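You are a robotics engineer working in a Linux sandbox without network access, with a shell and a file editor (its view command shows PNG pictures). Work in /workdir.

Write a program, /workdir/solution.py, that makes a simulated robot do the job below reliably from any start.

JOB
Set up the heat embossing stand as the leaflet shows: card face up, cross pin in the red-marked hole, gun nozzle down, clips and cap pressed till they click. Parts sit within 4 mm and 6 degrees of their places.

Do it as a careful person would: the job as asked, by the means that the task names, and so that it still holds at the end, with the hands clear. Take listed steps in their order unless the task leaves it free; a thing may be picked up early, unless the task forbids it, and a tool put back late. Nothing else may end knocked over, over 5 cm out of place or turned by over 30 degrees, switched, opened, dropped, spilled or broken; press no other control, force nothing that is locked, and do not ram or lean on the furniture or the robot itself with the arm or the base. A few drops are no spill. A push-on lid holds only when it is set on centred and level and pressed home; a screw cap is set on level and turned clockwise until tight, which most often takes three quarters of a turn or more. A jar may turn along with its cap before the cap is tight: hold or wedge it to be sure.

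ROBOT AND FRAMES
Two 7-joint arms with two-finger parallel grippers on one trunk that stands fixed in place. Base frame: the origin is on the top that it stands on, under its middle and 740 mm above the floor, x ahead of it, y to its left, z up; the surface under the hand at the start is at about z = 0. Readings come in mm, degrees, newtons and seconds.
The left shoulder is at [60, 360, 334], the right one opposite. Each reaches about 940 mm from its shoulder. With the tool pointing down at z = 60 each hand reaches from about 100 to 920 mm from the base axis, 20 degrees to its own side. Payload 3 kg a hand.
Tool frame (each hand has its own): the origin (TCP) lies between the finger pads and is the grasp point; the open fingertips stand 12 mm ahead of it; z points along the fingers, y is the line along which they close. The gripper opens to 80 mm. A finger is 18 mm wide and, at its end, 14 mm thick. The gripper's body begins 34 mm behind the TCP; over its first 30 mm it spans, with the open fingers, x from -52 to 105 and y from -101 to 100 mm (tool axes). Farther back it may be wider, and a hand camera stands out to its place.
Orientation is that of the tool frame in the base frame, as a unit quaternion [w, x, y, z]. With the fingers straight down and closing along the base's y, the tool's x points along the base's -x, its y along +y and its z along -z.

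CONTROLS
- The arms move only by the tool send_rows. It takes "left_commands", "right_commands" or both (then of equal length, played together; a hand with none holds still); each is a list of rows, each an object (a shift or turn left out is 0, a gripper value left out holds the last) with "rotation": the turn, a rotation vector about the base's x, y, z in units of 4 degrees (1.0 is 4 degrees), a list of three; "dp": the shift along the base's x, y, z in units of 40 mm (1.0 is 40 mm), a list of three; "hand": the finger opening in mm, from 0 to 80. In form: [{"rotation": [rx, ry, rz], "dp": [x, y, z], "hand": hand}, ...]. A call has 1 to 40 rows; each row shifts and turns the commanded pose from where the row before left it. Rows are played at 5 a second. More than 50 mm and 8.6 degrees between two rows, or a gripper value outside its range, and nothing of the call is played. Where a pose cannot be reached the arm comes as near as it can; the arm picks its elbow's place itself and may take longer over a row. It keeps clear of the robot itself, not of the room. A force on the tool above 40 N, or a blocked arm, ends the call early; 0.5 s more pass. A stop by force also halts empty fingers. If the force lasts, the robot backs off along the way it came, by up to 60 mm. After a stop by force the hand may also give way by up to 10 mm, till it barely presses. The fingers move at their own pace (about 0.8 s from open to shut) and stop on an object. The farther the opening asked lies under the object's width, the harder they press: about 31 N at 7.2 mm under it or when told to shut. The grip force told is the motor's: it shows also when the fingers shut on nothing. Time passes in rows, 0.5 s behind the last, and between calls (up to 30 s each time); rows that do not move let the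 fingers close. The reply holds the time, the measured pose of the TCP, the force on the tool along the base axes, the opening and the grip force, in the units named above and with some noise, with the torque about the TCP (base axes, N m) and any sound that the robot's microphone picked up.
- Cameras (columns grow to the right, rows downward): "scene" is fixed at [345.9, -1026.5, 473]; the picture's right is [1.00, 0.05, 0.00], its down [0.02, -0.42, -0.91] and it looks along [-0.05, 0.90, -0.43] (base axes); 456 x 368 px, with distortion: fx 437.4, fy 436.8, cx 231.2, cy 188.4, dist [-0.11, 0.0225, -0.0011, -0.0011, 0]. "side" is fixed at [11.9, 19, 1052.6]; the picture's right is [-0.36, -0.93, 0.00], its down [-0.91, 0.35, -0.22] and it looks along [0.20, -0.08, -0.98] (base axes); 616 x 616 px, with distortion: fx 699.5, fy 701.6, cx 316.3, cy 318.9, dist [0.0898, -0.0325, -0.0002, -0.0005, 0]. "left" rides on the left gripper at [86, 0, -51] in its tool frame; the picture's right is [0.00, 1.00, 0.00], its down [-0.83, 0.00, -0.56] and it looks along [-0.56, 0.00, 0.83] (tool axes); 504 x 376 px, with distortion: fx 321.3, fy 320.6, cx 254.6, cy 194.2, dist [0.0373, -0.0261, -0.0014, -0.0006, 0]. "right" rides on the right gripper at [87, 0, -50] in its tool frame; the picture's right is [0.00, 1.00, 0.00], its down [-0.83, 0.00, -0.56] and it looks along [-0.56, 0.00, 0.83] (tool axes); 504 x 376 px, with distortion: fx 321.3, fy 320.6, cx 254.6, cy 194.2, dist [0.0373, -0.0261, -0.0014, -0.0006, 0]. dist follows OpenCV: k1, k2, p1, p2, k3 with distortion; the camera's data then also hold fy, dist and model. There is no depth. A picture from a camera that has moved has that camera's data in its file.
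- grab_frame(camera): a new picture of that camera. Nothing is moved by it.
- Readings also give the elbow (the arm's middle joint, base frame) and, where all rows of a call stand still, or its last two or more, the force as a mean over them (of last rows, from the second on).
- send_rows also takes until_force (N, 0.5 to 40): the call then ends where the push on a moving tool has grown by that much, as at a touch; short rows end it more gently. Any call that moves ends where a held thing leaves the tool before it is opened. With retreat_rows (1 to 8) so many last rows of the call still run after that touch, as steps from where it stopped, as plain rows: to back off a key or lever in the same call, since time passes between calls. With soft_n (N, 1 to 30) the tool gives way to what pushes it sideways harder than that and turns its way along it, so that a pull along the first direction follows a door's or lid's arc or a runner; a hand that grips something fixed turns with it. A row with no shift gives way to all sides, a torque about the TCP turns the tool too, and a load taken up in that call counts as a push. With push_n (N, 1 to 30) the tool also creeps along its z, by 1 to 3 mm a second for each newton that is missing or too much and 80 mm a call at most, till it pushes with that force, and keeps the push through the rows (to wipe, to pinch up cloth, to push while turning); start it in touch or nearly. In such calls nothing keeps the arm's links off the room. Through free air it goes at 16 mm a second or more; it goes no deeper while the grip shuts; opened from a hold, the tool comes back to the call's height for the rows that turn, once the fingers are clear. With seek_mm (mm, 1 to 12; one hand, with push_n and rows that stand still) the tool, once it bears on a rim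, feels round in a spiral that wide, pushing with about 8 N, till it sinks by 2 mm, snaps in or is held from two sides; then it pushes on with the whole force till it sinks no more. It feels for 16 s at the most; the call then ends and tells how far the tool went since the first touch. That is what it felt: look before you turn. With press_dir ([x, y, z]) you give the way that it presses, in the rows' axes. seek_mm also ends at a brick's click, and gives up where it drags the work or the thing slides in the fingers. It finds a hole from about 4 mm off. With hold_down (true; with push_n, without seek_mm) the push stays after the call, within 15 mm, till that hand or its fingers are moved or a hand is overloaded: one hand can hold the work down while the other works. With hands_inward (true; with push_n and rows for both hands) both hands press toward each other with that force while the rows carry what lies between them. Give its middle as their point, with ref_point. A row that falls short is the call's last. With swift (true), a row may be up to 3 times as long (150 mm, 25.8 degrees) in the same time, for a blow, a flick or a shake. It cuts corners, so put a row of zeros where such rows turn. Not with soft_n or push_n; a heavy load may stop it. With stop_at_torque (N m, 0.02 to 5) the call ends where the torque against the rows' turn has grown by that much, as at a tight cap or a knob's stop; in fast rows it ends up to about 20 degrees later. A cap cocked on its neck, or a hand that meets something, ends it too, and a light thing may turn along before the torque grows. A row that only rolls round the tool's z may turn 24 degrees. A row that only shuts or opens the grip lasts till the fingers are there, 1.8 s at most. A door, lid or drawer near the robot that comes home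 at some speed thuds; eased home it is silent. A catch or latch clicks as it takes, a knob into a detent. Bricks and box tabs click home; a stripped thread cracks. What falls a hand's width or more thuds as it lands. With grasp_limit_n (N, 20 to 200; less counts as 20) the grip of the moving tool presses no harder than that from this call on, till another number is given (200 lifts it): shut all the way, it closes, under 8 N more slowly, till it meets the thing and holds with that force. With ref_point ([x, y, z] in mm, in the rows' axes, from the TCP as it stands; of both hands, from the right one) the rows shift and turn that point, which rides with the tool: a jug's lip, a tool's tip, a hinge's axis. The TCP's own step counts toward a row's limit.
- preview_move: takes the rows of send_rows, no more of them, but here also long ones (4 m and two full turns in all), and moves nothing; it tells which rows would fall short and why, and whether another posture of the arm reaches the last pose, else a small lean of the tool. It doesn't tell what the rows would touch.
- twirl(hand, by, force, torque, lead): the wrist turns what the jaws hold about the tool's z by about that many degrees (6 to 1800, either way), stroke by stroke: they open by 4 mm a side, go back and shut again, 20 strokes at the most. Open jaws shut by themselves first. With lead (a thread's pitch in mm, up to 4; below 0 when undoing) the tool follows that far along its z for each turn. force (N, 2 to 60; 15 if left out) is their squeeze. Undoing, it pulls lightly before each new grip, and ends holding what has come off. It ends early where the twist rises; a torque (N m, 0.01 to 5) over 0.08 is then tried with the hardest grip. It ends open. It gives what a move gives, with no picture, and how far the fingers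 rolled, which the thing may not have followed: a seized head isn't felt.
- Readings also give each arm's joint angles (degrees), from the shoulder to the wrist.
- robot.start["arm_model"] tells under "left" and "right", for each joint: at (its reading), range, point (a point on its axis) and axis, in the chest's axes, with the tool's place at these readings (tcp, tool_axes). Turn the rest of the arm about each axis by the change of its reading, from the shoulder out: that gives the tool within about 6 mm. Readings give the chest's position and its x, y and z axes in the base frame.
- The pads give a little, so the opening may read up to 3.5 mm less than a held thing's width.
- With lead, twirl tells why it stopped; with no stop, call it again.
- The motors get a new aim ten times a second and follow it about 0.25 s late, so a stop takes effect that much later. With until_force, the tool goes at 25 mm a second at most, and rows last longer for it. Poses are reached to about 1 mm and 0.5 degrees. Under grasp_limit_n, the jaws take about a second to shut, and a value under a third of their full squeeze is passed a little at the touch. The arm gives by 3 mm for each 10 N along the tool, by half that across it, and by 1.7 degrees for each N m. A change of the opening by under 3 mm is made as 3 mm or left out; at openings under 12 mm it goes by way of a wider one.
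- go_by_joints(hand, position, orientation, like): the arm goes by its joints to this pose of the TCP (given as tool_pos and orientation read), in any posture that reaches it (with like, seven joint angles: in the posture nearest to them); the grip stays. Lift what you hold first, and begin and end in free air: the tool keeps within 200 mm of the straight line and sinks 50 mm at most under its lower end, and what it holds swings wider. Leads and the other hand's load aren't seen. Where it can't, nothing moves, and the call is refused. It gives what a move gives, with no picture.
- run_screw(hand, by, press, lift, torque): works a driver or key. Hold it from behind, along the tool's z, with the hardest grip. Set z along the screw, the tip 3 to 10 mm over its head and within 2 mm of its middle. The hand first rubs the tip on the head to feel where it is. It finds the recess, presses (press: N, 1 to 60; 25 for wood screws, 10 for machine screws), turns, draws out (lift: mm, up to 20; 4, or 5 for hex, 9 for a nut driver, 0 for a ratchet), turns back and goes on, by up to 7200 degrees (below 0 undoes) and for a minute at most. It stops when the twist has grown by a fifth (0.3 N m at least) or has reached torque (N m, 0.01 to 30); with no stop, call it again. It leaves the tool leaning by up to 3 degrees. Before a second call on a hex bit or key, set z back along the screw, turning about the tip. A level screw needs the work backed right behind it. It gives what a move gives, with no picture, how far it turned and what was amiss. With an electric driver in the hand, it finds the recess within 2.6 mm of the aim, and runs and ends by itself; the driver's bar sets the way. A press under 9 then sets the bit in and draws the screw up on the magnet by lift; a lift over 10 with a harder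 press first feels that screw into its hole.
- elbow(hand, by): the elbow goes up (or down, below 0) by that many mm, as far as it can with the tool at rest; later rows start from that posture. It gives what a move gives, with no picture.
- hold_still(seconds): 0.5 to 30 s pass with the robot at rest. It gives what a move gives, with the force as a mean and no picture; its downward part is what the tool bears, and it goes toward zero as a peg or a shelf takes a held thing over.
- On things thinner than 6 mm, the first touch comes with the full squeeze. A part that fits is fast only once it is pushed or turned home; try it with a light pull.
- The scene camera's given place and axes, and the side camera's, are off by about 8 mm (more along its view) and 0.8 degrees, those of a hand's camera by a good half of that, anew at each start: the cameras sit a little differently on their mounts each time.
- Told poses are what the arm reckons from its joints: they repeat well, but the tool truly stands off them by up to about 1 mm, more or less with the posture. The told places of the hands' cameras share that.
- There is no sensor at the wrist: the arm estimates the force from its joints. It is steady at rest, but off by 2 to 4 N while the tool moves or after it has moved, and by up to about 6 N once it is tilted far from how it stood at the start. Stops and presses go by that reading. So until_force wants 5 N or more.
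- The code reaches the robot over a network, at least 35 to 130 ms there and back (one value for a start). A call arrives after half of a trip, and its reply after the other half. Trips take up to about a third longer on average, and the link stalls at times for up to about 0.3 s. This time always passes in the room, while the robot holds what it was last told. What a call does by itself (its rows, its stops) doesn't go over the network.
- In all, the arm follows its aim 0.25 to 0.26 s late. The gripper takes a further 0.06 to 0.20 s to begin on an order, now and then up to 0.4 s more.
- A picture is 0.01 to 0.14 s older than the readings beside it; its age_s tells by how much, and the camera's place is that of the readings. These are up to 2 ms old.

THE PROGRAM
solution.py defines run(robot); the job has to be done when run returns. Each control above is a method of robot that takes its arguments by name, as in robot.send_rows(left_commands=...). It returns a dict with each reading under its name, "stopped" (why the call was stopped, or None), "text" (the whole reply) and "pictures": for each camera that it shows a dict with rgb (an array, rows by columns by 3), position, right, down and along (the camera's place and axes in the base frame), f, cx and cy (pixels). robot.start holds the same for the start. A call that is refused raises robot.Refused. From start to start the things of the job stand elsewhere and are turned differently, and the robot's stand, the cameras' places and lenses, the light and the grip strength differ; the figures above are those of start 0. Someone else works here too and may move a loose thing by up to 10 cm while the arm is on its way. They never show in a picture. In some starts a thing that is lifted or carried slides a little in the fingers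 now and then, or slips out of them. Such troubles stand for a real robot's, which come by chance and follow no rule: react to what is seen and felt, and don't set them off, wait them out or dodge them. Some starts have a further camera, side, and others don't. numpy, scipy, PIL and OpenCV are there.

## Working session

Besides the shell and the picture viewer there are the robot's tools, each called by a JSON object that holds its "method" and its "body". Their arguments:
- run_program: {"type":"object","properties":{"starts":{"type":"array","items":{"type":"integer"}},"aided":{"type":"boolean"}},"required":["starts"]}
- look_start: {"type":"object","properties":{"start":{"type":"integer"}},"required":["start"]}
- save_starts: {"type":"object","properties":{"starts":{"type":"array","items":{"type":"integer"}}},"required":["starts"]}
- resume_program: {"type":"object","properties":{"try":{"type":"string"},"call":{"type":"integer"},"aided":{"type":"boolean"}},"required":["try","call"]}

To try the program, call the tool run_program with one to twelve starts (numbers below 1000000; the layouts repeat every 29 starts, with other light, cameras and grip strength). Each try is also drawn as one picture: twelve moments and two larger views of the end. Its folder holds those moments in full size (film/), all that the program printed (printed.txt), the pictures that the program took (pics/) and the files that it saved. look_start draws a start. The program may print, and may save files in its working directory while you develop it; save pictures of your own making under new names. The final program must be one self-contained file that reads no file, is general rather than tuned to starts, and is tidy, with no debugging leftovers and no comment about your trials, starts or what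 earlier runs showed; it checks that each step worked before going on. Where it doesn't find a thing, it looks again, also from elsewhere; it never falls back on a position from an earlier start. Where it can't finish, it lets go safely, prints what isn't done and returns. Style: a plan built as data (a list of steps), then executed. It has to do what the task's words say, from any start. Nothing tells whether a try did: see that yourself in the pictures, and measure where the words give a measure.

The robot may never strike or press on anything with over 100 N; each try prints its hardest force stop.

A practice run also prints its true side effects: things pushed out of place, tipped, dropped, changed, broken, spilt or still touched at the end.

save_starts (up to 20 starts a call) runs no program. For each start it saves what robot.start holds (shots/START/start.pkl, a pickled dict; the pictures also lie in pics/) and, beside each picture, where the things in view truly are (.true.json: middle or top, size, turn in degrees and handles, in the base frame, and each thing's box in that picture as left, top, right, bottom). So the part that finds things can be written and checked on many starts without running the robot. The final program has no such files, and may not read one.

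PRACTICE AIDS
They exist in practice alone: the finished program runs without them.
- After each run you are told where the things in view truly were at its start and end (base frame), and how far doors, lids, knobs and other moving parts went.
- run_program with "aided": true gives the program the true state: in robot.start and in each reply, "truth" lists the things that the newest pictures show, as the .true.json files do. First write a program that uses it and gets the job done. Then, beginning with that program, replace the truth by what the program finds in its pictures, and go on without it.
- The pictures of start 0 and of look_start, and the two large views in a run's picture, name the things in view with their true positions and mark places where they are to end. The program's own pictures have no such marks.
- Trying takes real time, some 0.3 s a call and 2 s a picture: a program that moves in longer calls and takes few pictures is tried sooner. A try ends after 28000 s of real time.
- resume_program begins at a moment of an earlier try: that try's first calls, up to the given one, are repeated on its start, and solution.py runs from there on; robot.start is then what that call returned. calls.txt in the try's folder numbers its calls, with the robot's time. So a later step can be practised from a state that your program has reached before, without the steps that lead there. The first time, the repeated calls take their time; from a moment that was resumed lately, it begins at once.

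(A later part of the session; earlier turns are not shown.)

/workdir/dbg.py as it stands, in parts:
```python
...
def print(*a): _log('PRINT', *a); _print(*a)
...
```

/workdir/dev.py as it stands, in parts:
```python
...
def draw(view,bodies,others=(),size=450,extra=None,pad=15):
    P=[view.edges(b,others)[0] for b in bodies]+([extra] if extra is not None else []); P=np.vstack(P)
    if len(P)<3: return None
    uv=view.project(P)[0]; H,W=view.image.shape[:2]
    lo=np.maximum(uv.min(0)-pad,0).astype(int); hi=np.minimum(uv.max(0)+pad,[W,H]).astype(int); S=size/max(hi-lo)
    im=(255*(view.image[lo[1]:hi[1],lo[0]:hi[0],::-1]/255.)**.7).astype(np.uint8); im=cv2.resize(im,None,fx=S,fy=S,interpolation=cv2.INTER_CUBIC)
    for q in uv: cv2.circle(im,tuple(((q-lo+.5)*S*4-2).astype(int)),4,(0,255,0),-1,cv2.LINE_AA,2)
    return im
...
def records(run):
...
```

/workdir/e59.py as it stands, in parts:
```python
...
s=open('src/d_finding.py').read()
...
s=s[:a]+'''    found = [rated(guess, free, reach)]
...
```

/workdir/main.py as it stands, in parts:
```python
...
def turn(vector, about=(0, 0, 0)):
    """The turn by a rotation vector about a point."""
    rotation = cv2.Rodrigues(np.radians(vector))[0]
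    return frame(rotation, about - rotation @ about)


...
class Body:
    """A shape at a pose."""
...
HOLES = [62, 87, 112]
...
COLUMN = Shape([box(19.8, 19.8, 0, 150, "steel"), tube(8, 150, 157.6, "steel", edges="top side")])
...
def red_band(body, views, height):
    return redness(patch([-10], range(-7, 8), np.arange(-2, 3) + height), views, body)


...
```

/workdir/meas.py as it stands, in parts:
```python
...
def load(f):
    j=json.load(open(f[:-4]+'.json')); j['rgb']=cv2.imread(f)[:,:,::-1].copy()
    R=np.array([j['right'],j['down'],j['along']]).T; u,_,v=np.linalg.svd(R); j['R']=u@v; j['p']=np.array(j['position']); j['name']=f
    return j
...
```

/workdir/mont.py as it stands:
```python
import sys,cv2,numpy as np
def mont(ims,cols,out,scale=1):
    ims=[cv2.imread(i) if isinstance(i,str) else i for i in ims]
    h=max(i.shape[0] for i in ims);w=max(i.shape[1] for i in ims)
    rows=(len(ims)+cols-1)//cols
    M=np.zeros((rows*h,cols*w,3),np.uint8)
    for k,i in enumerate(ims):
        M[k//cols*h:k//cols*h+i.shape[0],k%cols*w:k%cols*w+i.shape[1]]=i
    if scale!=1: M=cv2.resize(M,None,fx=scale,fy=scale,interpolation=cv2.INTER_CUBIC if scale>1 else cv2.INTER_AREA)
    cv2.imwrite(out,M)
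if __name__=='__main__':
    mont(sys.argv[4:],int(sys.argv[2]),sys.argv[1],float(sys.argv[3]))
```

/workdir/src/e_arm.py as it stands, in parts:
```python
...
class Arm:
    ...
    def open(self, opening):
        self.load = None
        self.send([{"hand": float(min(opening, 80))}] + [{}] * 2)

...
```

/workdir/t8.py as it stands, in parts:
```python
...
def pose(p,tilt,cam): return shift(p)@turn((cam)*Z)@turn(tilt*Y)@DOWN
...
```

```bash
cd /workdir; cat dev.py; cat ov.py; ls runs/057_start171 | head; ls runs/057_start171/pics | tr '\n' ' '; cat src/c_vision.py | sed -n 1,140p
```

```text
import sys,glob,json,pickle,os,time,types
import numpy as np, cv2
from mont import mont
def source(): return ''.join(open(f).read() for f in sorted(glob.glob('/workdir/src/*.py')))
open('/workdir/main.py','w').write(source())
from main import *
import main
CAMT=frame(np.array([[0,1,0],[-0.826,0,-0.564],[-0.564,0,0.826]]).T,[86.5,0,-50.5])
def loadpic(f):
    j=json.load(open(f[:-4]+'.json')); j['rgb']=cv2.imread(f)[:,:,::-1].copy(); return j
def survey(run):
    s=int(run.split('start')[1]); st=pickle.load(open(f'shots/{s%29}/start.pkl','rb')); out={}
    for h in SIDES:
        q=st[h+'_orientation']; tool=frame(Rotation.from_quat(q[1:]+q[:1]).as_matrix(),st[h+'_tool_pos']); m=Mount()
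        out[h]=[]
        for f in sorted(glob.glob(f'runs/{run}/pics/*_{h}.png'),key=lambda f:int(os.path.basename(f).split('_')[0]))[1:]:
            j=loadpic(f); out[h].append(View(j,st[h+'_finger_gap'],m))
    f=glob.glob(f'runs/{run}/**/truth.json',recursive=True)
    if f: return out,json.load(open(f[0]))
    T={}
    for f in glob.glob(f'shots/{s%29 if s>39 else s}/pics/*.true.json'):
        j=json.load(open(f)); j=j if isinstance(j,list) else [v for v in j.values() if isinstance(v,list)][0]
        for t in j:
            if 'centre' in t: T[t['name'],tuple(t['centre'])]=t
    return {h:out[h][:6] for h in out},list(T.values())
def draw(view,bodies,others=(),size=450,extra=None,pad=15):
    P=[view.edges(b,others)[0] for b in bodies]+([extra] if extra is not None else []); P=np.vstack(P)
    if len(P)<3: return None
    uv=view.project(P)[0]; H,W=view.image.shape[:2]
    lo=np.maximum(uv.min(0)-pad,0).astype(int); hi=np.minimum(uv.max(0)+pad,[W,H]).astype(int); S=size/max(hi-lo)
    im=(255*(view.image[lo[1]:hi[1],lo[0]:hi[0],::-1]/255.)**.7).astype(np.uint8); im=cv2.resize(im,None,fx=S,fy=S,interpolation=cv2.INTER_CUBIC)
    for q in uv: cv2.circle(im,tuple(((q-lo+.5)*S*4-2).astype(int)),4,(0,255,0),-1,cv2.LINE_AA,2)
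    return im
np.set_printoptions(precision=2,suppress=True,linewidth=200)
def calibrated(run):
    V,T=survey(run); b=[x for x in T if x['name']=='stand base'][0]['centre']
    for h in V: find_cast(V[h][:4]); find_fingers(finger_view(V[h]))
    allv=V['left']+V['right']; return V,allv,T,calibrate(Body(BASE,shift([b[0],b[1],9])),allv)
def dims(make,par,cases,reach=(3,2,2),spread=(3,3,3,.01,.01,3)):
    "make(par)->Shape; cases: list of (pose,views,others). fits par"
    from scipy.optimize import least_squares
    par=dict(par); keys=list(par); cases=[list(c) for c in cases]
    for pix in reach:
        sh=make(par); A=[];B=[]; res=[]
        alt=[make({**par,k:par[k]+1e-3}) for k in keys]
        for a in alt: a.step=sh.step
        H=np.eye(len(keys))*1e-2; gsum=np.zeros(len(keys))
        for c in cases:
            body=fit(Body(sh,c[0]),c[1],spread,c[2],pix); c[0]=body.pose; rows=[];O=[];W=[]
            for v in c[1]:
                e=carry(inverse(body.pose),v.eye); P0,T0,out=sh.contour(e); P=carry(body.pose,P0); ok=v.sees(P,body,c[2])
                if ok.sum()<2: continue
                alts=[a.contour(e)[0] for a in alt]
                if any(len(x)!=len(P0) for x in alts): continue
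                uv,n,g=v.trace(P[ok],T0[ok]@body.pose[:3,:3].T); o,cl=v.search(uv,n,pix)
                J=np.array([dot((x-P0)[ok]@body.pose[:3,:3].T,g)/1e-3 for x in alts]).T
                rows.append(np.c_[J,levers(P[ok],g,body.middle)]);O.append(o);W.append(cl/(1+(o/.5)**2))
            if not rows: continue
            R=np.vstack(rows);O=np.concatenate(O);W=np.concatenate(W); n=len(keys); res.append(O[W>.1])
            M=R.T*W@R+np.diag([0]*n+list(4/np.array(spread)**2)); g=R.T*W@O; K=M[:n,n:]@np.linalg.inv(M[n:,n:])
            H+=M[:n,:n]-K@M[n:,:n]; gsum+=g[:n]-K@g[n:]
        st=np.linalg.solve(H,gsum)*1.3; par={k:par[k]+d for k,d in zip(keys,st)}
    sd=np.sqrt(np.diag(np.linalg.inv(H)))*.5
    print('med %.2f'%np.median(abs(np.concatenate(res))),' '.join(f'{k}={par[k]:.2f}±{s:.2f}' for k,s in zip(keys,sd)))
    return par,cases

def shape_of(n): return BASE if n=='base' else KINDS['clip' if 'clip' in n else n].shape
def records(run):
    R=pickle.load(open(glob.glob(f'runs/{run}/**/rec.pkl',recursive=True)[0],'rb'))
    files=sorted([f for f in glob.glob(f'runs/{run}/pics/*.png') if not os.path.basename(f).startswith('000_')],key=lambda f:int(os.path.basename(f).split('_')[0]))
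    casts={}
    def view(i):
        d=R['views'][i]; h=files[i].split('_')[-1]
        if h not in casts:
            m=Mount(); find_cast([View(loadpic(f),80,m) for f in [f for f in files if f.endswith(h)][:4]]); casts[h]=m.cast
        return View(loadpic(files[i]),d['gap'],Mount(d['mount'],casts[h],d.get('told',np.zeros(3))))
    for r in R['rec']: r['bodies']={k:Body(shape_of(k),p) for k,p in r['poses'].items()}
    return R['rec'],view
from dev import *
"ov.py run cols size n[:name+name]... overlay of the records at call numbers"
rec,view=records(sys.argv[1]); show=[]
for a in sys.argv[4:]:
    n,*names=a.split(':'); rs=[r for r in rec if r['n']==int(n)]; r=rs[-1]; B=r['bodies']; names=names or [x['name'] for x in rs]
    v=view(r['view']); im=cv2.resize((255*(v.image[:,:,::-1]/255.)**.7).astype(np.uint8),None,fx=float(sys.argv[3]),fy=float(sys.argv[3]),interpolation=cv2.INTER_CUBIC); S=float(sys.argv[3])
    for k,c in zip(names,[(0,255,0),(0,255,255),(255,0,255),(255,255,0)]):
        k=[x for x in B if k in x][0]
        for q in v.project(v.edges(B[k],[b for j,b in B.items() if j!=k])[0])[0]: cv2.circle(im,tuple(((q+.5)*S*4-2).astype(int)),4,c,-1,cv2.LINE_AA,2)
    cv2.putText(im,a,(5,15),0,.5,(255,255,255)); show.append(im)
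mont(show,int(sys.argv[2]),'v/s.png')
calls.txt
film
film.png
log.txt
pics
printed.txt
rec.pkl
solution.py
000_left.json 000_left.png 000_right.json 000_right.png 000_scene.json 000_scene.png 000_side.json 000_side.png 007_left.json 007_left.png 011_left.json 011_left.png 016_left.json 016_left.png 020_left.json 020_left.png 027_right.json 027_right.png 032_right.json 032_right.png 036_right.json 036_right.png 041_right.json 041_right.png 046_right.json 046_right.png 051_right.json 051_right.png 058_left.json 058_left.png 063_left.json 063_left.png 071_left.json 071_left.png 083_left.json 083_left.png 090_left.json 090_left.png 099_right.json 099_right.png 111_right.json 111_right.png 121_right.json 121_right.png 127_right.json 127_right.png 139_right.json 139_right.png 151_right.json 151_right.png 158_right.json 158_right.png 170_right.json 170_right.png 185_right.json 185_right.png 194_left.json 194_left.png 211_left.json 211_left.png 215_left.json 215_left.png 219_left.json 219_left.png 227_left.json 227_left.png 239_left.json 239_left.png 247_left.json 247_left.png 253_left.json 253_left.png 265_left.json 265_left.png 273_left.json 273_left.png 280_left.json 280_left.png 290_left.json 290_left.png 297_left.json 297_left.png 303_left.json 303_left.png 318_left.json 318_left.png 324_right.json 324_right.png 331_left.json 331_left.png 340_right.json 340_right.png 347_right.json 347_right.png 358_right.json 358_right.png 362_right.json 362_right.png 371_right.json 371_right.png 378_left.json 378_left.png 386_right.json 386_right.png 399_right.json 399_right.png 405_right.json 405_right.png 411_right.json 411_right.png 427_right.json 427_right.png 433_left.json 433_left.png 440_right.json 440_right.png 446_right.json 446_right.png 457_right.json 457_right.png 466_right.json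 466_right.png 476_left.json 476_left.png 487_left.json 487_left.png 497_left.json 497_left.png 503_left.json 503_left.png 514_left.json 514_left.png 520_left.json 520_left.png 524_left.json 524_left.png 535_right.json 535_right.png 546_right.json 546_right.png 552_right.json 552_right.png 558_right.json 558_right.png 569_right.json 569_right.png 585_right.json 585_right.png 591_right.json 591_right.png 603_right.json 603_right.png 610_right.json 610_right.png 614_right.json 614_right.png 620_left.json 620_left.png 627_right.json 627_right.png # ---------------------------------------------------------------- pictures

PAINTS = {"purple": (94, 78, 98), "wood": (136, 117, 88), "black": (49, 46, 47), "slate": (63, 63, 64),
          "steel": (112, 104, 106), "silver": (123, 120, 124), "white": (150, 144, 141),
          "red": (122, 45, 40), "copper": (135, 78, 60), "orange": (145, 88, 48),
          "gold": (150, 118, 62), "teal": (60, 112, 117)}
WARM = ("gold", "copper", "red")


def hues(colours):
    """Two opponent hues and the brightness, all as logarithms."""
    red, green, blue = np.moveaxis(np.log(np.asarray(colours, np.float32) + 8), -1, 0)
    return np.stack([red - green, green - blue, (red + green + blue) / 3], -1)


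def likeness(tones, paint):
    """How much tones look like a paint, from 0 to 1; the warm paints must also beat their rivals."""
    def match(name):
        tone = hues(PAINTS[name])
        spread = np.float32([0.09 + 0.16 * np.hypot(*tone[:2])] * 2 + [0.45])
        return 1 / (1 + np.square(np.square((tones - tone) / spread).sum(-1) / 2))

    if paint in WARM:
        return match(paint) ** 2 / np.max([match(name) for name in (*WARM, "wood")], 0)
    return match(paint)


def lookup(image, pixels):
    pixels = np.asarray(pixels, np.float32)
    return cv2.remap(image, pixels[..., 0], pixels[..., 1], cv2.INTER_LINEAR, borderMode=cv2.BORDER_REPLICATE)


def light_on_ground(tones, cast, width):
    """How the light would have shifted each tone if it were that of the board or the table, and where it is."""
    purple, wood = hues(PAINTS["purple"]), hues(PAINTS["wood"])
    on_board, on_table = (distance(tones[..., :2] - cast[:2], paint[:2]) < width for paint in (purple, wood))
    return tones - np.where(on_board[..., None], purple, wood), on_board | on_table


@dataclass(eq=False)
class Mount:
    """How a hand camera truly sits in its nominal frame, its colour cast, and where in that frame it is told to be."""
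    pose: np.ndarray = field(default_factory=lambda: np.eye(4))
    cast: np.ndarray = field(default_factory=lambda: np.zeros(3))
    told: np.ndarray = field(default_factory=lambda: np.zeros(3))


class View:
    """One picture of a hand camera."""

    def __init__(self, picture, gap, mount):
        self.image = picture["rgb"].astype(np.float32)
        axes = np.transpose([picture["right"], picture["down"], picture["along"]])
        self.told = frame(Rotation.from_matrix(axes).as_matrix(), picture["position"])
        self.focal = np.array([picture["f"], picture.get("fy", picture["f"])])
        self.centre = np.array([picture["cx"], picture["cy"]])
        self.lens = picture.get("dist", [0] * 5)
        self.gap, self.mount = gap, mount

    @property
    def tool(self):
        return self.told @ shift(-self.mount.told) @ inverse(CAMERA)

    @property
    def camera(self):
        return self.told @ shift(-self.mount.told) @ self.mount.pose

    @cached_property
    def fingers(self):
        return Body(fingers(self.gap + 3.5), self.tool)

    @property
    def eye(self):
        return self.camera[:3, 3]

    def scale(self, point):
        """Pixels for each mm at a point."""
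        return self.focal[0] / max(distance(self.eye, point), 80)

    def project(self, points):
        """The pixels of points, and whether they lie within the picture."""
        x, y, depth = np.moveaxis(carry(inverse(self.camera), points), -1, 0)
        x, y = x / np.maximum(depth, 1), y / np.maximum(depth, 1)
        k1, k2, p1, p2, k3 = self.lens
        square = np.minimum(x * x + y * y, 1.5)
        scale = 1 + square * (k1 + square * (k2 + square * k3))
        pixels = np.stack([x * scale + 2 * p1 * x * y + p2 * (square + 2 * x * x),
                           y * scale + 2 * p2 * x * y + p1 * (square + 2 * y * y)], -1) * self.focal + self.centre
        size = np.array(self.image.shape[1::-1])
        return pixels, (depth > 25) & (square < 1.5) & ((pixels > 3) & (pixels < size - 4)).all(-1)

    def sees(self, points, body=None, others=()):
        """Which points are in the picture and hidden neither by their own body nor by others."""
        eye = self.eye
        seen = self.project(points)[1]
        if not seen.any():
            return seen
        seen &= ~self.fingers.hides(points, eye, 1.0)
        if body:
            seen &= ~body.hides(points, eye, -0.2)
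        shares = np.linspace(0, 1, 25)[:, None]
        lows, highs = (end + shares * (eye - end) for end in (points.min(0), points.max(0)))
        lows, highs = np.minimum(lows[:-1], lows[1:]), np.maximum(highs[:-1], highs[1:])
        for other in others:
            if ((lows < other.middle + other.half) & (highs > other.middle - other.half)).all(1).any():
                seen &= ~other.hides(points, eye, -0.1)
        return seen

    @cached_property
    def tones(self):
        """The hues of the picture, freed of the light that falls on the board and the table."""
        tones = hues(cv2.GaussianBlur(self.image, (0, 0), 0.8))
        light, ground = light_on_ground(tones, self.mount.cast, 0.11)
        cast = np.median(light[ground], 0) if ground.mean() > 0.03 else self.mount.cast
        ground &= tones[..., 2] > cast[2] + hues(PAINTS["purple"])[2] - 0.6
        small = cv2.resize(np.dstack([light - cast, np.ones(ground.shape)]) * ground[..., None], None,
                           fx=0.125, fy=0.125, interpolation=cv2.INTER_AREA)
        small = cv2.resize(cv2.GaussianBlur(small, (0, 0), 3), ground.shape[::-1])
        return (tones - cast - small[..., :3] / (small[..., 3:] + 0.03)).astype(np.float32)

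    def trace(self, points, tangents):
        """Pixels of edge points, their normals there, and pixels moved for each mm that a point moves."""
        pixels = self.project(points)[0]
        normals = unit(self.project(points + 0.1 * tangents)[0] - pixels)[:, ::-1] * [1, -1]
        across = unit(np.cross(tangents, points - self.eye))
        return pixels, normals, across * dot(self.project(points + 0.1 * across)[0] - pixels, normals)[:, None] * 10

    def edges(self, body, others=()):
        """The points and tangents of the body's edges that show here, and what each counts."""
        points, tangents, outer = body.shape.contour(carry(inverse(body.pose), self.eye))
        points, tangents = carry(body.pose, points), tangents @ body.pose[:3, :3].T
        seen = self.sees(points, body, others)
        return points[seen], tangents[seen], np.where(outer, 1, 0.5)[seen]

    def search(self, pixels, normals, reach):
        """How far along its normal the best edge lies from each pixel, and how clear it is."""
        steps = np.arange(-reach - 2, reach + 2.01, 0.5)
        line = pixels[:, None] + steps[:, None] * normals[:, None]
        along = normals[:, None, ::-1] * [1, -1]
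        profile = sum(lookup(self.image, line + side * along) for side in (-1.2, 0, 1.2)) / 3
```

View /workdir/start0/pics/000_left.png

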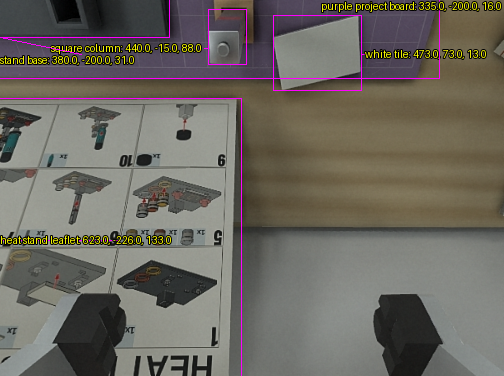

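```bash
cd /workdir; cat > cf.py <<'E'
from dev import *
rec,view=records('057_start171')
for r in rec:
    if r['name']=='column' and 490<r['n']<580: print(r['n'],r.get('kind'),r['view'],list(r.keys()))
r=[r for r in rec if r['name']=='column' and r['n']==534][-1]
b=r['bodies']['column']; others=[x for k,x in r['bodies'].items() if k!='column']
show=[]
for i in range(r['view']-3,r['view']+3):
    v=view(i)
    print(i,v.eye,[[round(float(red_band(Body(COLUMN,b.pose@turn(s*Z)),[v],h)),2) for h in HOLES] for s in (0,90,180,270)])
    im=draw(v,[b],size=400,pad=40)
    if im is not None: show.append(im)
mont(show,3,'v/s.png')
E
python3 cf.py
```

```text
578 None 75 ['tag', 'n', 'name', 'view', 'mount', 'tool', 'gap', 'poses', 'truth', 'bodies']Traceback (most recent call last):
  File "/workdir/cf.py", line 5, in <module>
    r=[r for r in rec if r['name']=='column' and r['n']==534][-1]
      ~~~~~~~~~~~~~~~~~~~~~~~~~~~~~~~~~~~~~~~~~~~~~~~~~~~~~~~^^^^
IndexError: list index out of range
```

View /workdir/v/s.png

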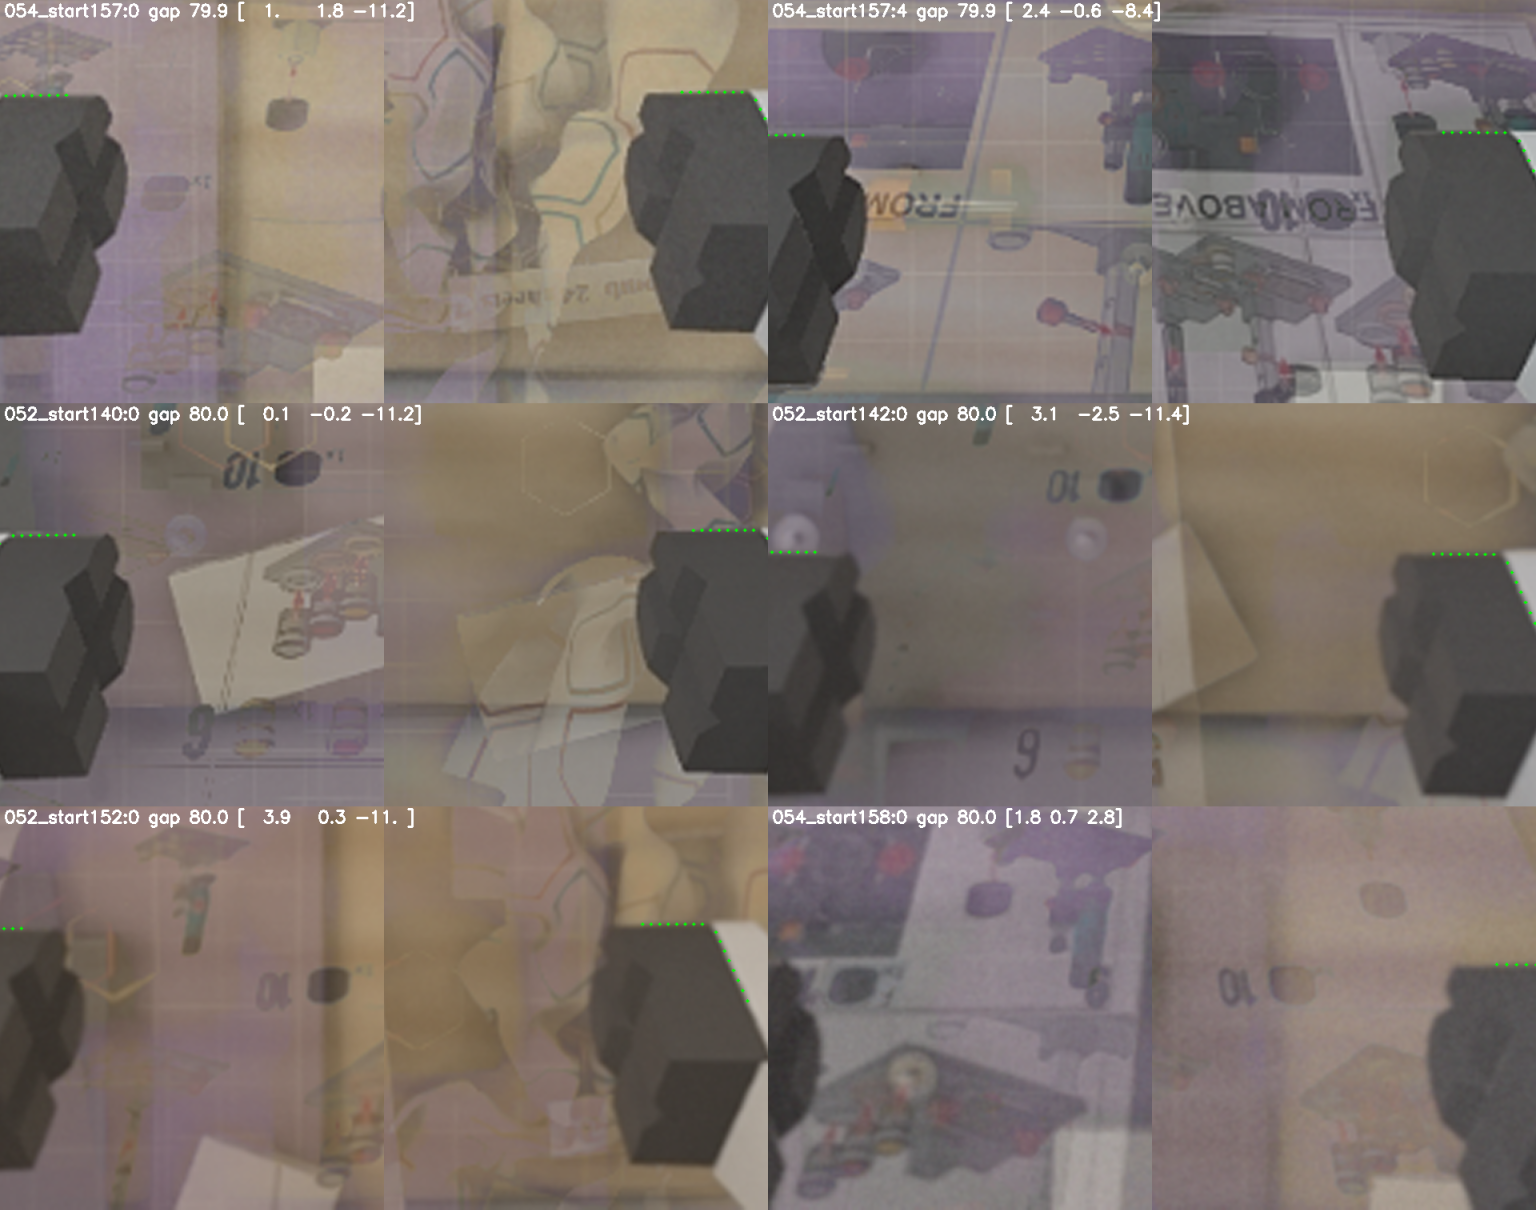

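```bash
cd /workdir; cat > cf.py <<'E'
from dev import *
rec,view=records('057_start171')
r=[r for r in rec if r['name']=='column' and r['n']==398][-1]
b=r['bodies']['column']; others=[x for k,x in r['bodies'].items() if k!='column']
show=[]
for i in range(r['view']-2,r['view']+4):
    v=view(i)
    print(i,v.eye,[[round(float(red_band(Body(COLUMN,b.pose@turn(s*Z)),[v],h)),2) for h in HOLES] for s in (0,90,180,270)])
    im=draw(v,[b],size=400,pad=40)
    if im is not None: show.append(im)
mont(show,3,'v/s.png')
E
python3 cf.py
```

```text
Traceback (most recent call last):
  File "/workdir/cf.py", line 3, in <module>
    r=[r for r in rec if r['name']=='column' and r['n']==398][-1]
      ~~~~~~~~~~~~~~~~~~~~~~~~~~~~~~~~~~~~~~~~~~~~~~~~~~~~~~~^^^^
IndexError: list index out of range
```

```bash
cd /workdir; cat dbg.py; python3 - <<'E'
from dev import *
rec,view=records('057_start171')
print([(r['tag'],r['n'],r['view']) for r in rec if r['name']=='column'])
E
```

```text
# ======== DEBUG
PROFILE = False
DROPS = 0
import time as _time, traceback as _tb
np.set_printoptions(precision=1, suppress=True, linewidth=200)
_T = {'truth': [], 't': 0, 'n': 0, 'seen': set()}
_NAMES = {'tile': 'white tile', 'card': 'powdered card', 'column': 'square column', 'pin': 'cross pin', 'holder': 'holder arm', 'cap': 'column cap',
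          'gun': 'heat gun', 'first clip': 'red clip', 'second clip': 'red clip', 'base': 'stand base'}
def _err(part):
    if part.lost: return 'lost'
    key = _NAMES.get(part.name, part.name.replace(' pot', ' powder pot'))
    c = [t for t in _T['truth'] if key in t['name']]
    if not c: return f'at{part.body.middle} lean {angle(part.body.pose[:3,2],Z):.1f}'
    t = min(c, key=lambda t: distance(part.body.middle, t['centre']))
    return f"e{part.body.middle - t['centre']} lean {angle(part.body.pose[:3,2],-Z if part.name=='pin' else Z):.1f}/{t['tilt']}" + (f" yaw {np.degrees(np.arctan2(part.body.pose[1,0],part.body.pose[0,0])):.1f}/{t['yaw']:.0f}" if len(getattr(part.kind,'spins',()))<3 else '')
def _log(*a): open('log.txt', 'a').write(' '.join(f"[{_T['n']} {_T['t']:.0f}] {' '.join(map(str, a))}".split()).replace('[ ', '[') + '\n')
_print = print
def print(*a): _log('PRINT', *a); _print(*a)
class _Robot:
    def __init__(s, r): s.r = r; s.start = r.start; s.Refused = r.Refused; _T['truth'] = r.start.get('truth', [])
    def __getattr__(s, k):
        def call(**kw):
            _T['n'] += 1
            rep = getattr(s.r, k)(**kw)
            if k == 'grab_frame': new = rep.get('truth', []); _T['truth'] = new + [t for t in _T['truth'] if not any(n['name'] == t['name'] for n in new)]
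            _T['t'] = rep.get('t', _T['t']); old = _T.get('rep'); _T['rep'] = rep if 'left_elbow' in rep else old
            if 'left_elbow' in rep: _T['elbow'] = np.maximum(_T.get('elbow', -999), [rep['left_elbow'][1], -rep['right_elbow'][1], -min(rep['left_elbow'][2], rep['right_elbow'][2])])
            if 'left_elbow' in rep and k != 'preview_move' and rep['left_elbow'][1] > 432: _log('    WIDE', k, np.round(rep['left_elbow']), np.round(rep['left_tool_pos']), np.round(rep['left_joint angles']))
            if k == 'go_by_joints': h = kw['hand']; _log('    joints', h, np.round(old[h + '_joint angles']), '->', np.round(rep[h + '_joint angles']), round(rep['t'] - old['t'], 1), 's', np.round(rep[h + '_tool_pos']))
            if k == 'elbow': h = kw['hand']; _log('    elbow', h, np.round(old[h + '_elbow']), '->', np.round(rep[h + '_elbow']), np.round(rep[h + '_joint angles']), 'tool moved', round(distance(np.array(old[h + '_tool_pos']), rep[h + '_tool_pos']), 1))
            for key in rep:
                if key not in s.start and key not in ('truth',):
                    if 'hand out of reach' in key and k == 'elbow' or key.startswith(('stops so far', 'hardest press', 'taken', 'stopped in')) or 'allow a turn' in key or 'mean force' in key: continue
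                    if 'force on the tool' not in key and (k != 'preview_move' or 'short' in key): _log('   ', k, key, '=', str(rep[key])[:150], *([rep['left_contact_force'][2], rep['right_contact_force'][2]] if key == 'heard' else []))
            if rep.get('stopped') and 'as much as was asked' not in rep['stopped']: _log('    STOPPED', rep['stopped'][:160])
            return rep
        return call
def _wrap(owner, name, after):
    f = owner[name] if isinstance(owner, dict) else getattr(owner, name)
    def g(*a, **k):
        t0 = _time.process_time(); r = f(*a, **k); _T['cpu'] = _time.process_time() - t0; after(r, *a, **k); return r
    owner.__setitem__(name, g) if isinstance(owner, dict) else setattr(owner, name, g)
def _tool(p): return f"{p[:3,3].round()} tilt {angle(p[:3,2],-Z):.0f} cam {np.degrees(np.arctan2(p[1,0],p[0,0])):.0f}"
def _leg(r, scene, part, place, *a):
    r and _log('leg', part.name, r.arm.name, _tool(r.taking), '->', _tool(r.leaving), 'STAGE' if r.place is not place else '', f"{_T['cpu']:.1f}s")
_wrap(globals(), 'best_leg', _leg)
_wrap(Scene, 'refine', lambda r, s, p, v: _log('  refine', '' if r else 'NO', p.name, _err(p), f"{agreement(p.body,[v],s.others(p)):.2f}", len(p.views)))
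_wrap(Scene, 'track', lambda r, s, v: _log('  track', *[f"{p.name} {_err(p)} {agreement(p.body,v,s.others(p)):.2f} |" for p in (s.base, *[q for q in s.parts.values() if q.place and q.kind.play])]))
_wrap(Scene, 'confirm', lambda r, s, p, v: _log('  confirm', 'ok' if r else 'NO', p.name, _err(p), f"{agreement(p.body,v,s.others(p)):.2f}"))
_wrap(Scene, 'measure_load', lambda r, s, arm, v: _log('  load', arm.load.name, _err(arm.load), f"{agreement(arm.load.body,[v],s.others(arm.load)):.2f}"))
_REC = []; _VIEWS = []
def _rec(tag, s, p, v):
    _REC.append(dict(tag=tag, n=_T['n'], name=p.name, view=v.index, mount=v.mount.pose, tool=v.tool, gap=v.gap,
                     poses={q.name: q.body.pose for q in (s.base, *s.parts.values()) if not q.lost}, truth=_T['truth']))
def _look(v, arm): v.index = len(_VIEWS); _VIEWS.append(dict(tool=v.tool, gap=v.gap, mount=v.mount))
_wrap(Arm, 'look', _look)
_wrap(Scene, 'refine', lambda r, s, p, v: _rec('refine', s, p, v))
_wrap(Scene, 'track', lambda r, s, v: v and _rec('track', s, s.base, v[-1]))
_wrap(Scene, 'confirm', lambda r, s, p, v: v and _rec('confirm', s, p, v[-1]))
_wrap(Scene, 'measure_load', lambda r, s, arm, v: _rec('load', s, arm.load, v))
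_wrap(Scene, "note", lambda r, s, p, *a: _log('  find', p.name, _err(p)))
def _feel(r, arm, pose, *a, **k):
    rep = _T['rep']; r and _log('  feel', 'touch' if r else 'free', arm.pose[:3,3] - pose[:3,3], 'F', rep[arm.name + '_contact_force'], 'gap', arm.gap)
_wrap(Arm, 'feel', _feel)
def _fore(r, link, joints, poses):
    _T['track'] = r
    if r is None: _log('    forecast none', len(poses), np.round(joints), _tool(poses[-1]))
_wrap(Linkage, 'forearm', _fore)
def _reach(r, arm, poses, obstacles):
    t = _T['track']
    if t is not None:
        spare = np.min([b.gap(t.reshape(-1, 3)) for b in obstacles], 0).reshape(len(t), -1) - FOREARM
        if spare.min() < 0: _log('    forecast tight', r, spare.min(0), t[spare.min(1).argmin(), spare.min(0).argmin()], _tool(poses[-1]))
        _T['forecast'] = t[-1, 0]
_wrap(Arm, 'reaches', _reach)
_raise = Arm.raise_elbow
def _raising(arm):
    if distance(_T['forecast'], arm.elbow) > 25: _log('    forecast off', _T['forecast'], arm.elbow)
    _raise(arm)
Arm.raise_elbow = _raising
_wrap(globals(), 'feel_home', lambda r, *a: _log(f'  short {r:.1f}'))
_wrap(Arm, 'wiggle', lambda r, arm, *a: _log('  wiggle', arm.pose[:3,3], _T['rep'][arm.name + '_contact_force']))
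_wrap(Arm, 'shut', lambda r, arm, *a: _log('  shut', arm.gap, np.round(_T['rep'][arm.name + '_joint angles']), np.round(posture(arm.side, arm.pose)) - [0,0,0,45]))
_wrap(Arm, 'settle', lambda r, arm, pose, *a: _log('  settle', arm.pose[:3,3] - pose[:3,3], np.round(_T['rep'][arm.name + '_joint angles']), np.round(posture(arm.side, arm.pose)) - [0,0,0,45]))
_make_plan = make_plan
def make_plan(scene, views):
    import pickle
    plan = _make_plan(scene, views)
    return [s for s in plan if not ONLY or any(k in s.part.name for k in ONLY)]
_run = run
def run(robot):
    import cProfile, resource; pr = cProfile.Profile(_time.process_time) if PROFILE else None
    try: pr.runcall(_run, _Robot(robot)) if pr else _run(_Robot(robot))
    except Exception as e: _log('EXC', repr(e) if isinstance(e, Trouble) else _tb.format_exc()[-700:])
    import pickle; pickle.dump(dict(rec=_REC, views=[{**v, 'mount': v['mount'].pose, 'told': v['mount'].told} for v in _VIEWS]), open('rec.pkl', 'wb'))
    pr and pr.dump_stats('prof.out')
    _log('cpu', round(_time.process_time()), 'MB', resource.getrusage(0).ru_maxrss // 1000, 'elbow', _T['elbow'].round())
_inspect = inspect
def inspect(scene): _log('inspect'); _inspect(scene)
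_follow = Arm.follow
def _dropping(arm, poses, opening=None):
    import inspect as _i
    if 'drops' not in _T:
        rng = _T['rng'] = np.random.default_rng(int(abs(arm.robot.start['left_tool_pos'][1]) * 10) + DROPS)
        pool = DROP_POOL or list(KINDS); _T['drops'] = list(rng.choice(pool, min(DROPS, len(pool)), replace=False)); DROPS and _log('PRINT drops', *_T['drops'])
    key = arm.load and arm.load.name.replace('first ', '').replace('second ', '')
    if key in _T['drops'] and len(poses) > 3 and 'travel' in [f.function for f in _i.stack()[:4]]:
        _T['drops'].remove(key); k = _T['rng'].integers(1, len(poses) + 1); _follow(arm, poses[:k]); part = arm.load
        _log('PRINT forced drop', key, (arm.pose @ part.in_hand)[:3, 3].round())
        arm.load = None; arm.send([{'hand': arm.gap + 6}, {}, {}, {}]); arm.load = part; arm.shut()
        return _follow(arm, poses[k:] or poses[-1:])
    _follow(arm, poses, opening)
Arm.follow = _dropping
DROP_POOL = ["cap", "holder", "gun", "column"]
[('refine', 371, 50), ('refine', 404, 54), ('load', 414, 55), ('confirm', 423, 56), ('confirm', 578, 75)]
```

```bash
cd /workdir; cat > cf.py <<'E'
from dev import *
rec,view=records('057_start171')
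r=[r for r in rec if r['name']=='column' and r['n']==404][-1]
b=r['bodies']['column']; others=[x for k,x in r['bodies'].items() if k!='column']
show=[]
for i in range(50,56):
    v=view(i)
    print(i,v.eye,[[round(float(red_band(Body(COLUMN,b.pose@turn(s*Z)),[v],h)),2) for h in HOLES] for s in (0,90,180,270)])
    im=draw(v,[b],size=400,pad=40)
    if im is not None: show.append(im)
mont(show,3,'v/s.png')
E
python3 cf.py
```

```text
50 [440.1   52.14 234.41] [[0.3, 0.3, 0.3], [0.3, 0.3, 0.3], [0.21, 0.15, 0.12], [0.09, 0.06, 0.04]]
51 [435.5  -78.89 310.88] [[0.18, 0.15, 0.11], [0.3, 0.3, 0.3], [0.12, 0.1, 0.08], [0.09, 0.05, 0.03]]
52 [435.67 245.87 314.62] [[0.3, 0.3, 0.3], [0.16, 0.13, 0.11], [0.27, 0.18, 0.17], [0.3, 0.3, 0.3]]
53 [598.45  85.88 310.79] [[0.16, 0.77, 0.09], [0.3, 0.3, 0.3], [0.3, 0.3, 0.3], [0.11, 0.08, 0.06]]
54 [523.4  138.21 235.59] [[0.18, 0.94, 0.08], [0.3, 0.3, 0.3], [0.3, 0.3, 0.3], [0.3, 0.3, 0.3]]
55 [345.48 -15.16 237.03] [[0.3, 0.3, 0.3], [0.3, 0.3, 0.3], [0.17, 0.3, 0.3], [0.15, 0.3, 0.3]]
```

View /workdir/v/s.png

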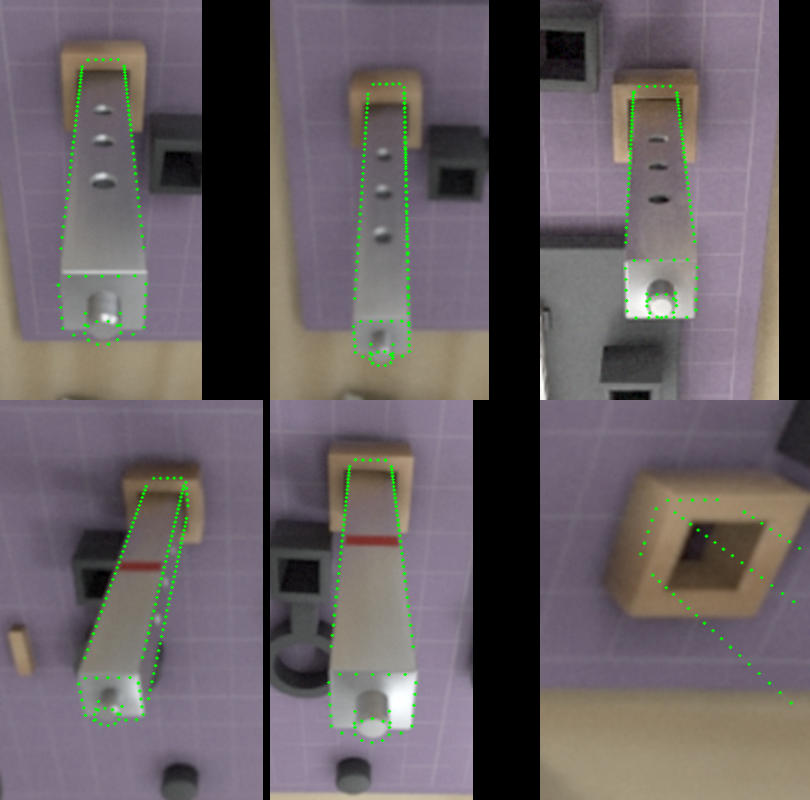

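```bash
cd /workdir; python3 - <<'E'
import glob,json
for s in range(29):
    T={}
    for f in glob.glob(f'shots/{s}/pics/*.true.json'):
        j=json.load(open(f)); j=j if isinstance(j,list) else [v for v in j.values() if isinstance(v,list)][0]
        for t in j:
            if 'centre' in t: T[t['name']]=t
    print(s,[(k,T[k]['yaw'],T[k]['tilt']) for k in T if any(w in k for w in ('square column','powdered card','holder arm','stand base'))])
E
grep -h "find column" runs/05[2-7]_*/log.txt | awk '{print $NF, $(NF-2)}' | sed 's/\.[0-9]//g' | sort | uniq -c
cat > cf2.py <<'E'
from dev import *
rec,view=records('057_start171')
r=[r for r in rec if r['name']=='column' and r['n']==371][-1]
b=r['bodies']['column']
show=[]
for i in range(12):
    v=view(i)
    x=[round(float(red_band(Body(COLUMN,b.pose@turn(s*Z)),[v],87)),2) for s in (0,90,180,270)]
    print(i,v.eye,x)
    im=draw(v,[b],size=300,pad=20)
    if im is not None: show.append(im)
mont(show,6,'v/s.png')
E
python3 cf2.py
```

```text
0 [('powdered card', -90.0, 0), ('square column', -90.0, 0), ('holder arm', -90.0, 0), ('stand base', -90.0, 0)]
1 [('powdered card', -90.0, 0), ('square column', -90.0, 0), ('holder arm', -90.0, 0), ('stand base', -90.0, 0)]
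2 [('powdered card', -90.0, 0), ('square column', -90.0, 0), ('holder arm', -90.0, 0), ('stand base', -90.0, 0)]
3 [('powdered card', -90.0, 0), ('square column', -90.0, 0), ('holder arm', -90.0, 0), ('stand base', -90.0, 0)]
4 [('powdered card', -90.0, 0), ('square column', -90.0, 0), ('holder arm', -90.0, 0), ('stand base', -90.0, 0)]
5 [('powdered card', -90.0, 0), ('square column', -90.0, 0), ('holder arm', -90.0, 0), ('stand base', -90.0, 0)]
6 [('powdered card', -90.0, 0), ('square column', -90.0, 0), ('holder arm', -90.0, 0), ('stand base', -90.0, 0)]
7 [('powdered card', -90.0, 0), ('square column', -90.0, 0), ('holder arm', -90.0, 0), ('stand base', -90.0, 0)]
8 [('powdered card', -90.0, 0), ('square column', -90.0, 0), ('holder arm', -90.0, 0), ('stand base', -90.0, 0)]
9 [('powdered card', -90.0, 0), ('square column', -90.0, 0), ('holder arm', 66.0, 0), ('stand base', -90.0, 0)]
10 [('powdered card', -90.0, 0), ('square column', -90.0, 0), ('holder arm', -90.0, 0), ('stand base', -90.0, 0)]
11 [('powdered card', -90.0, 0), ('square column', -90.0, 0), ('holder arm', -90.0, 0), ('stand base', -90.0, 0)]
12 [('powdered card', -90.0, 0), ('square column', -90.0, 0), ('holder arm', -90.0, 0), ('stand base', -90.0, 0)]
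13 [('powdered card', -90.0, 0), ('square column', -90.0, 0), ('holder arm', -87.0, 0), ('stand base', -90.0, 0)]
14 [('powdered card', -90.0, 0), ('square column', -90.0, 0), ('holder arm', -90.0, 0), ('stand base', -90.0, 0)]
15 [('powdered card', -90.0, 0), ('square column', -90.0, 0), ('holder arm', -90.0, 0), ('stand base', -90.0, 0)]
16 [('powdered card', -90.0, 0), ('square column', -90.0, 0), ('holder arm', -90.0, 0), ('stand base', -90.0, 0)]
17 [('powdered card', -90.0, 0), ('square column', -90.0, 0), ('holder arm', -90.0, 0), ('stand base', -90.0, 0)]
18 [('powdered card', -90.0, 0), ('square column', -90.0, 0), ('holder arm', -90.0, 0), ('stand base', -90.0, 0)]
19 [('powdered card', -90.0, 0), ('square column', -90.0, 0), ('holder arm', -90.0, 0), ('stand base', -90.0, 0)]
20 [('powdered card', -90.0, 0), ('square column', -90.0, 0), ('holder arm', -90.0, 0), ('stand base', -90.0, 0)]
21 [('powdered card', -90.0, 0), ('square column', -90.0, 0), ('holder arm', -90.0, 0), ('stand base', -90.0, 0)]
22 [('powdered card', -90.0, 0), ('square column', -90.0, 0), ('holder arm', -90.0, 0), ('stand base', -90.0, 0)]
23 [('powdered card', -90.0, 0), ('square column', -90.0, 0), ('holder arm', 70.0, 0), ('stand base', -90.0, 0)]
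24 [('powdered card', -90.0, 0), ('square column', -90.0, 0), ('holder arm', -90.0, 0), ('stand base', -90.0, 0)]
25 [('powdered card', -90.0, 0), ('square column', -90.0, 0), ('holder arm', -90.0, 0), ('stand base', -90.0, 0)]
26 [('powdered card', -90.0, 0), ('square column', -90.0, 0), ('holder arm', -92.0, 0), ('stand base', -90.0, 0)]
27 [('powdered card', -90.0, 0), ('square column', -90.0, 0), ('holder arm', -90.0, 0), ('stand base', -90.0, 0)]
28 [('powdered card', -90.0, 0), ('square column', -90.0, 0), ('holder arm', -104.0, 0), ('stand base', -90.0, 0)]
      9 -0/-90 0/0
      1 -178/-90 0/0
      1 -2/-90 0/0
     16 0/-90 0/0
0 [403.16 289.46 397.66] [0.36, 0.3, 0.3, 0.14]
1 [404.06  59.46 397.86] [0.31, 0.11, 0.3, 0.3]
2 [241.64  99.45 396.47] [0.3, 0.3, 0.3, 0.3]
3 [262.12 299.55 397.26] [0.3, 0.3, 0.3, 0.3]
4 [ 400.39 -399.73  392.95] [0.3, 0.3, 0.3, 0.3]
5 [ 401.13 -170.29  393.54] [0.3, 0.3, 0.3, 0.3]
6 [238.7  -70.19 393.06] [0.3, 0.3, 0.3, 0.3]
7 [ 258.11 -269.5   394.26] [0.3, 0.3, 0.3, 0.3]
8 [ 294.99 -154.    316.87] [0.3, 0.3, 0.3, 0.3]
9 [329.7    9.93 334.95] [1.07, 0.07, 0.3, 0.3]
10 [293.79  47.9  320.65] [1.16, 0.1, 0.3, 0.3]
11 [ 330.02 -110.81  338.46] [0.3, 0.3, 0.3, 0.3]
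```

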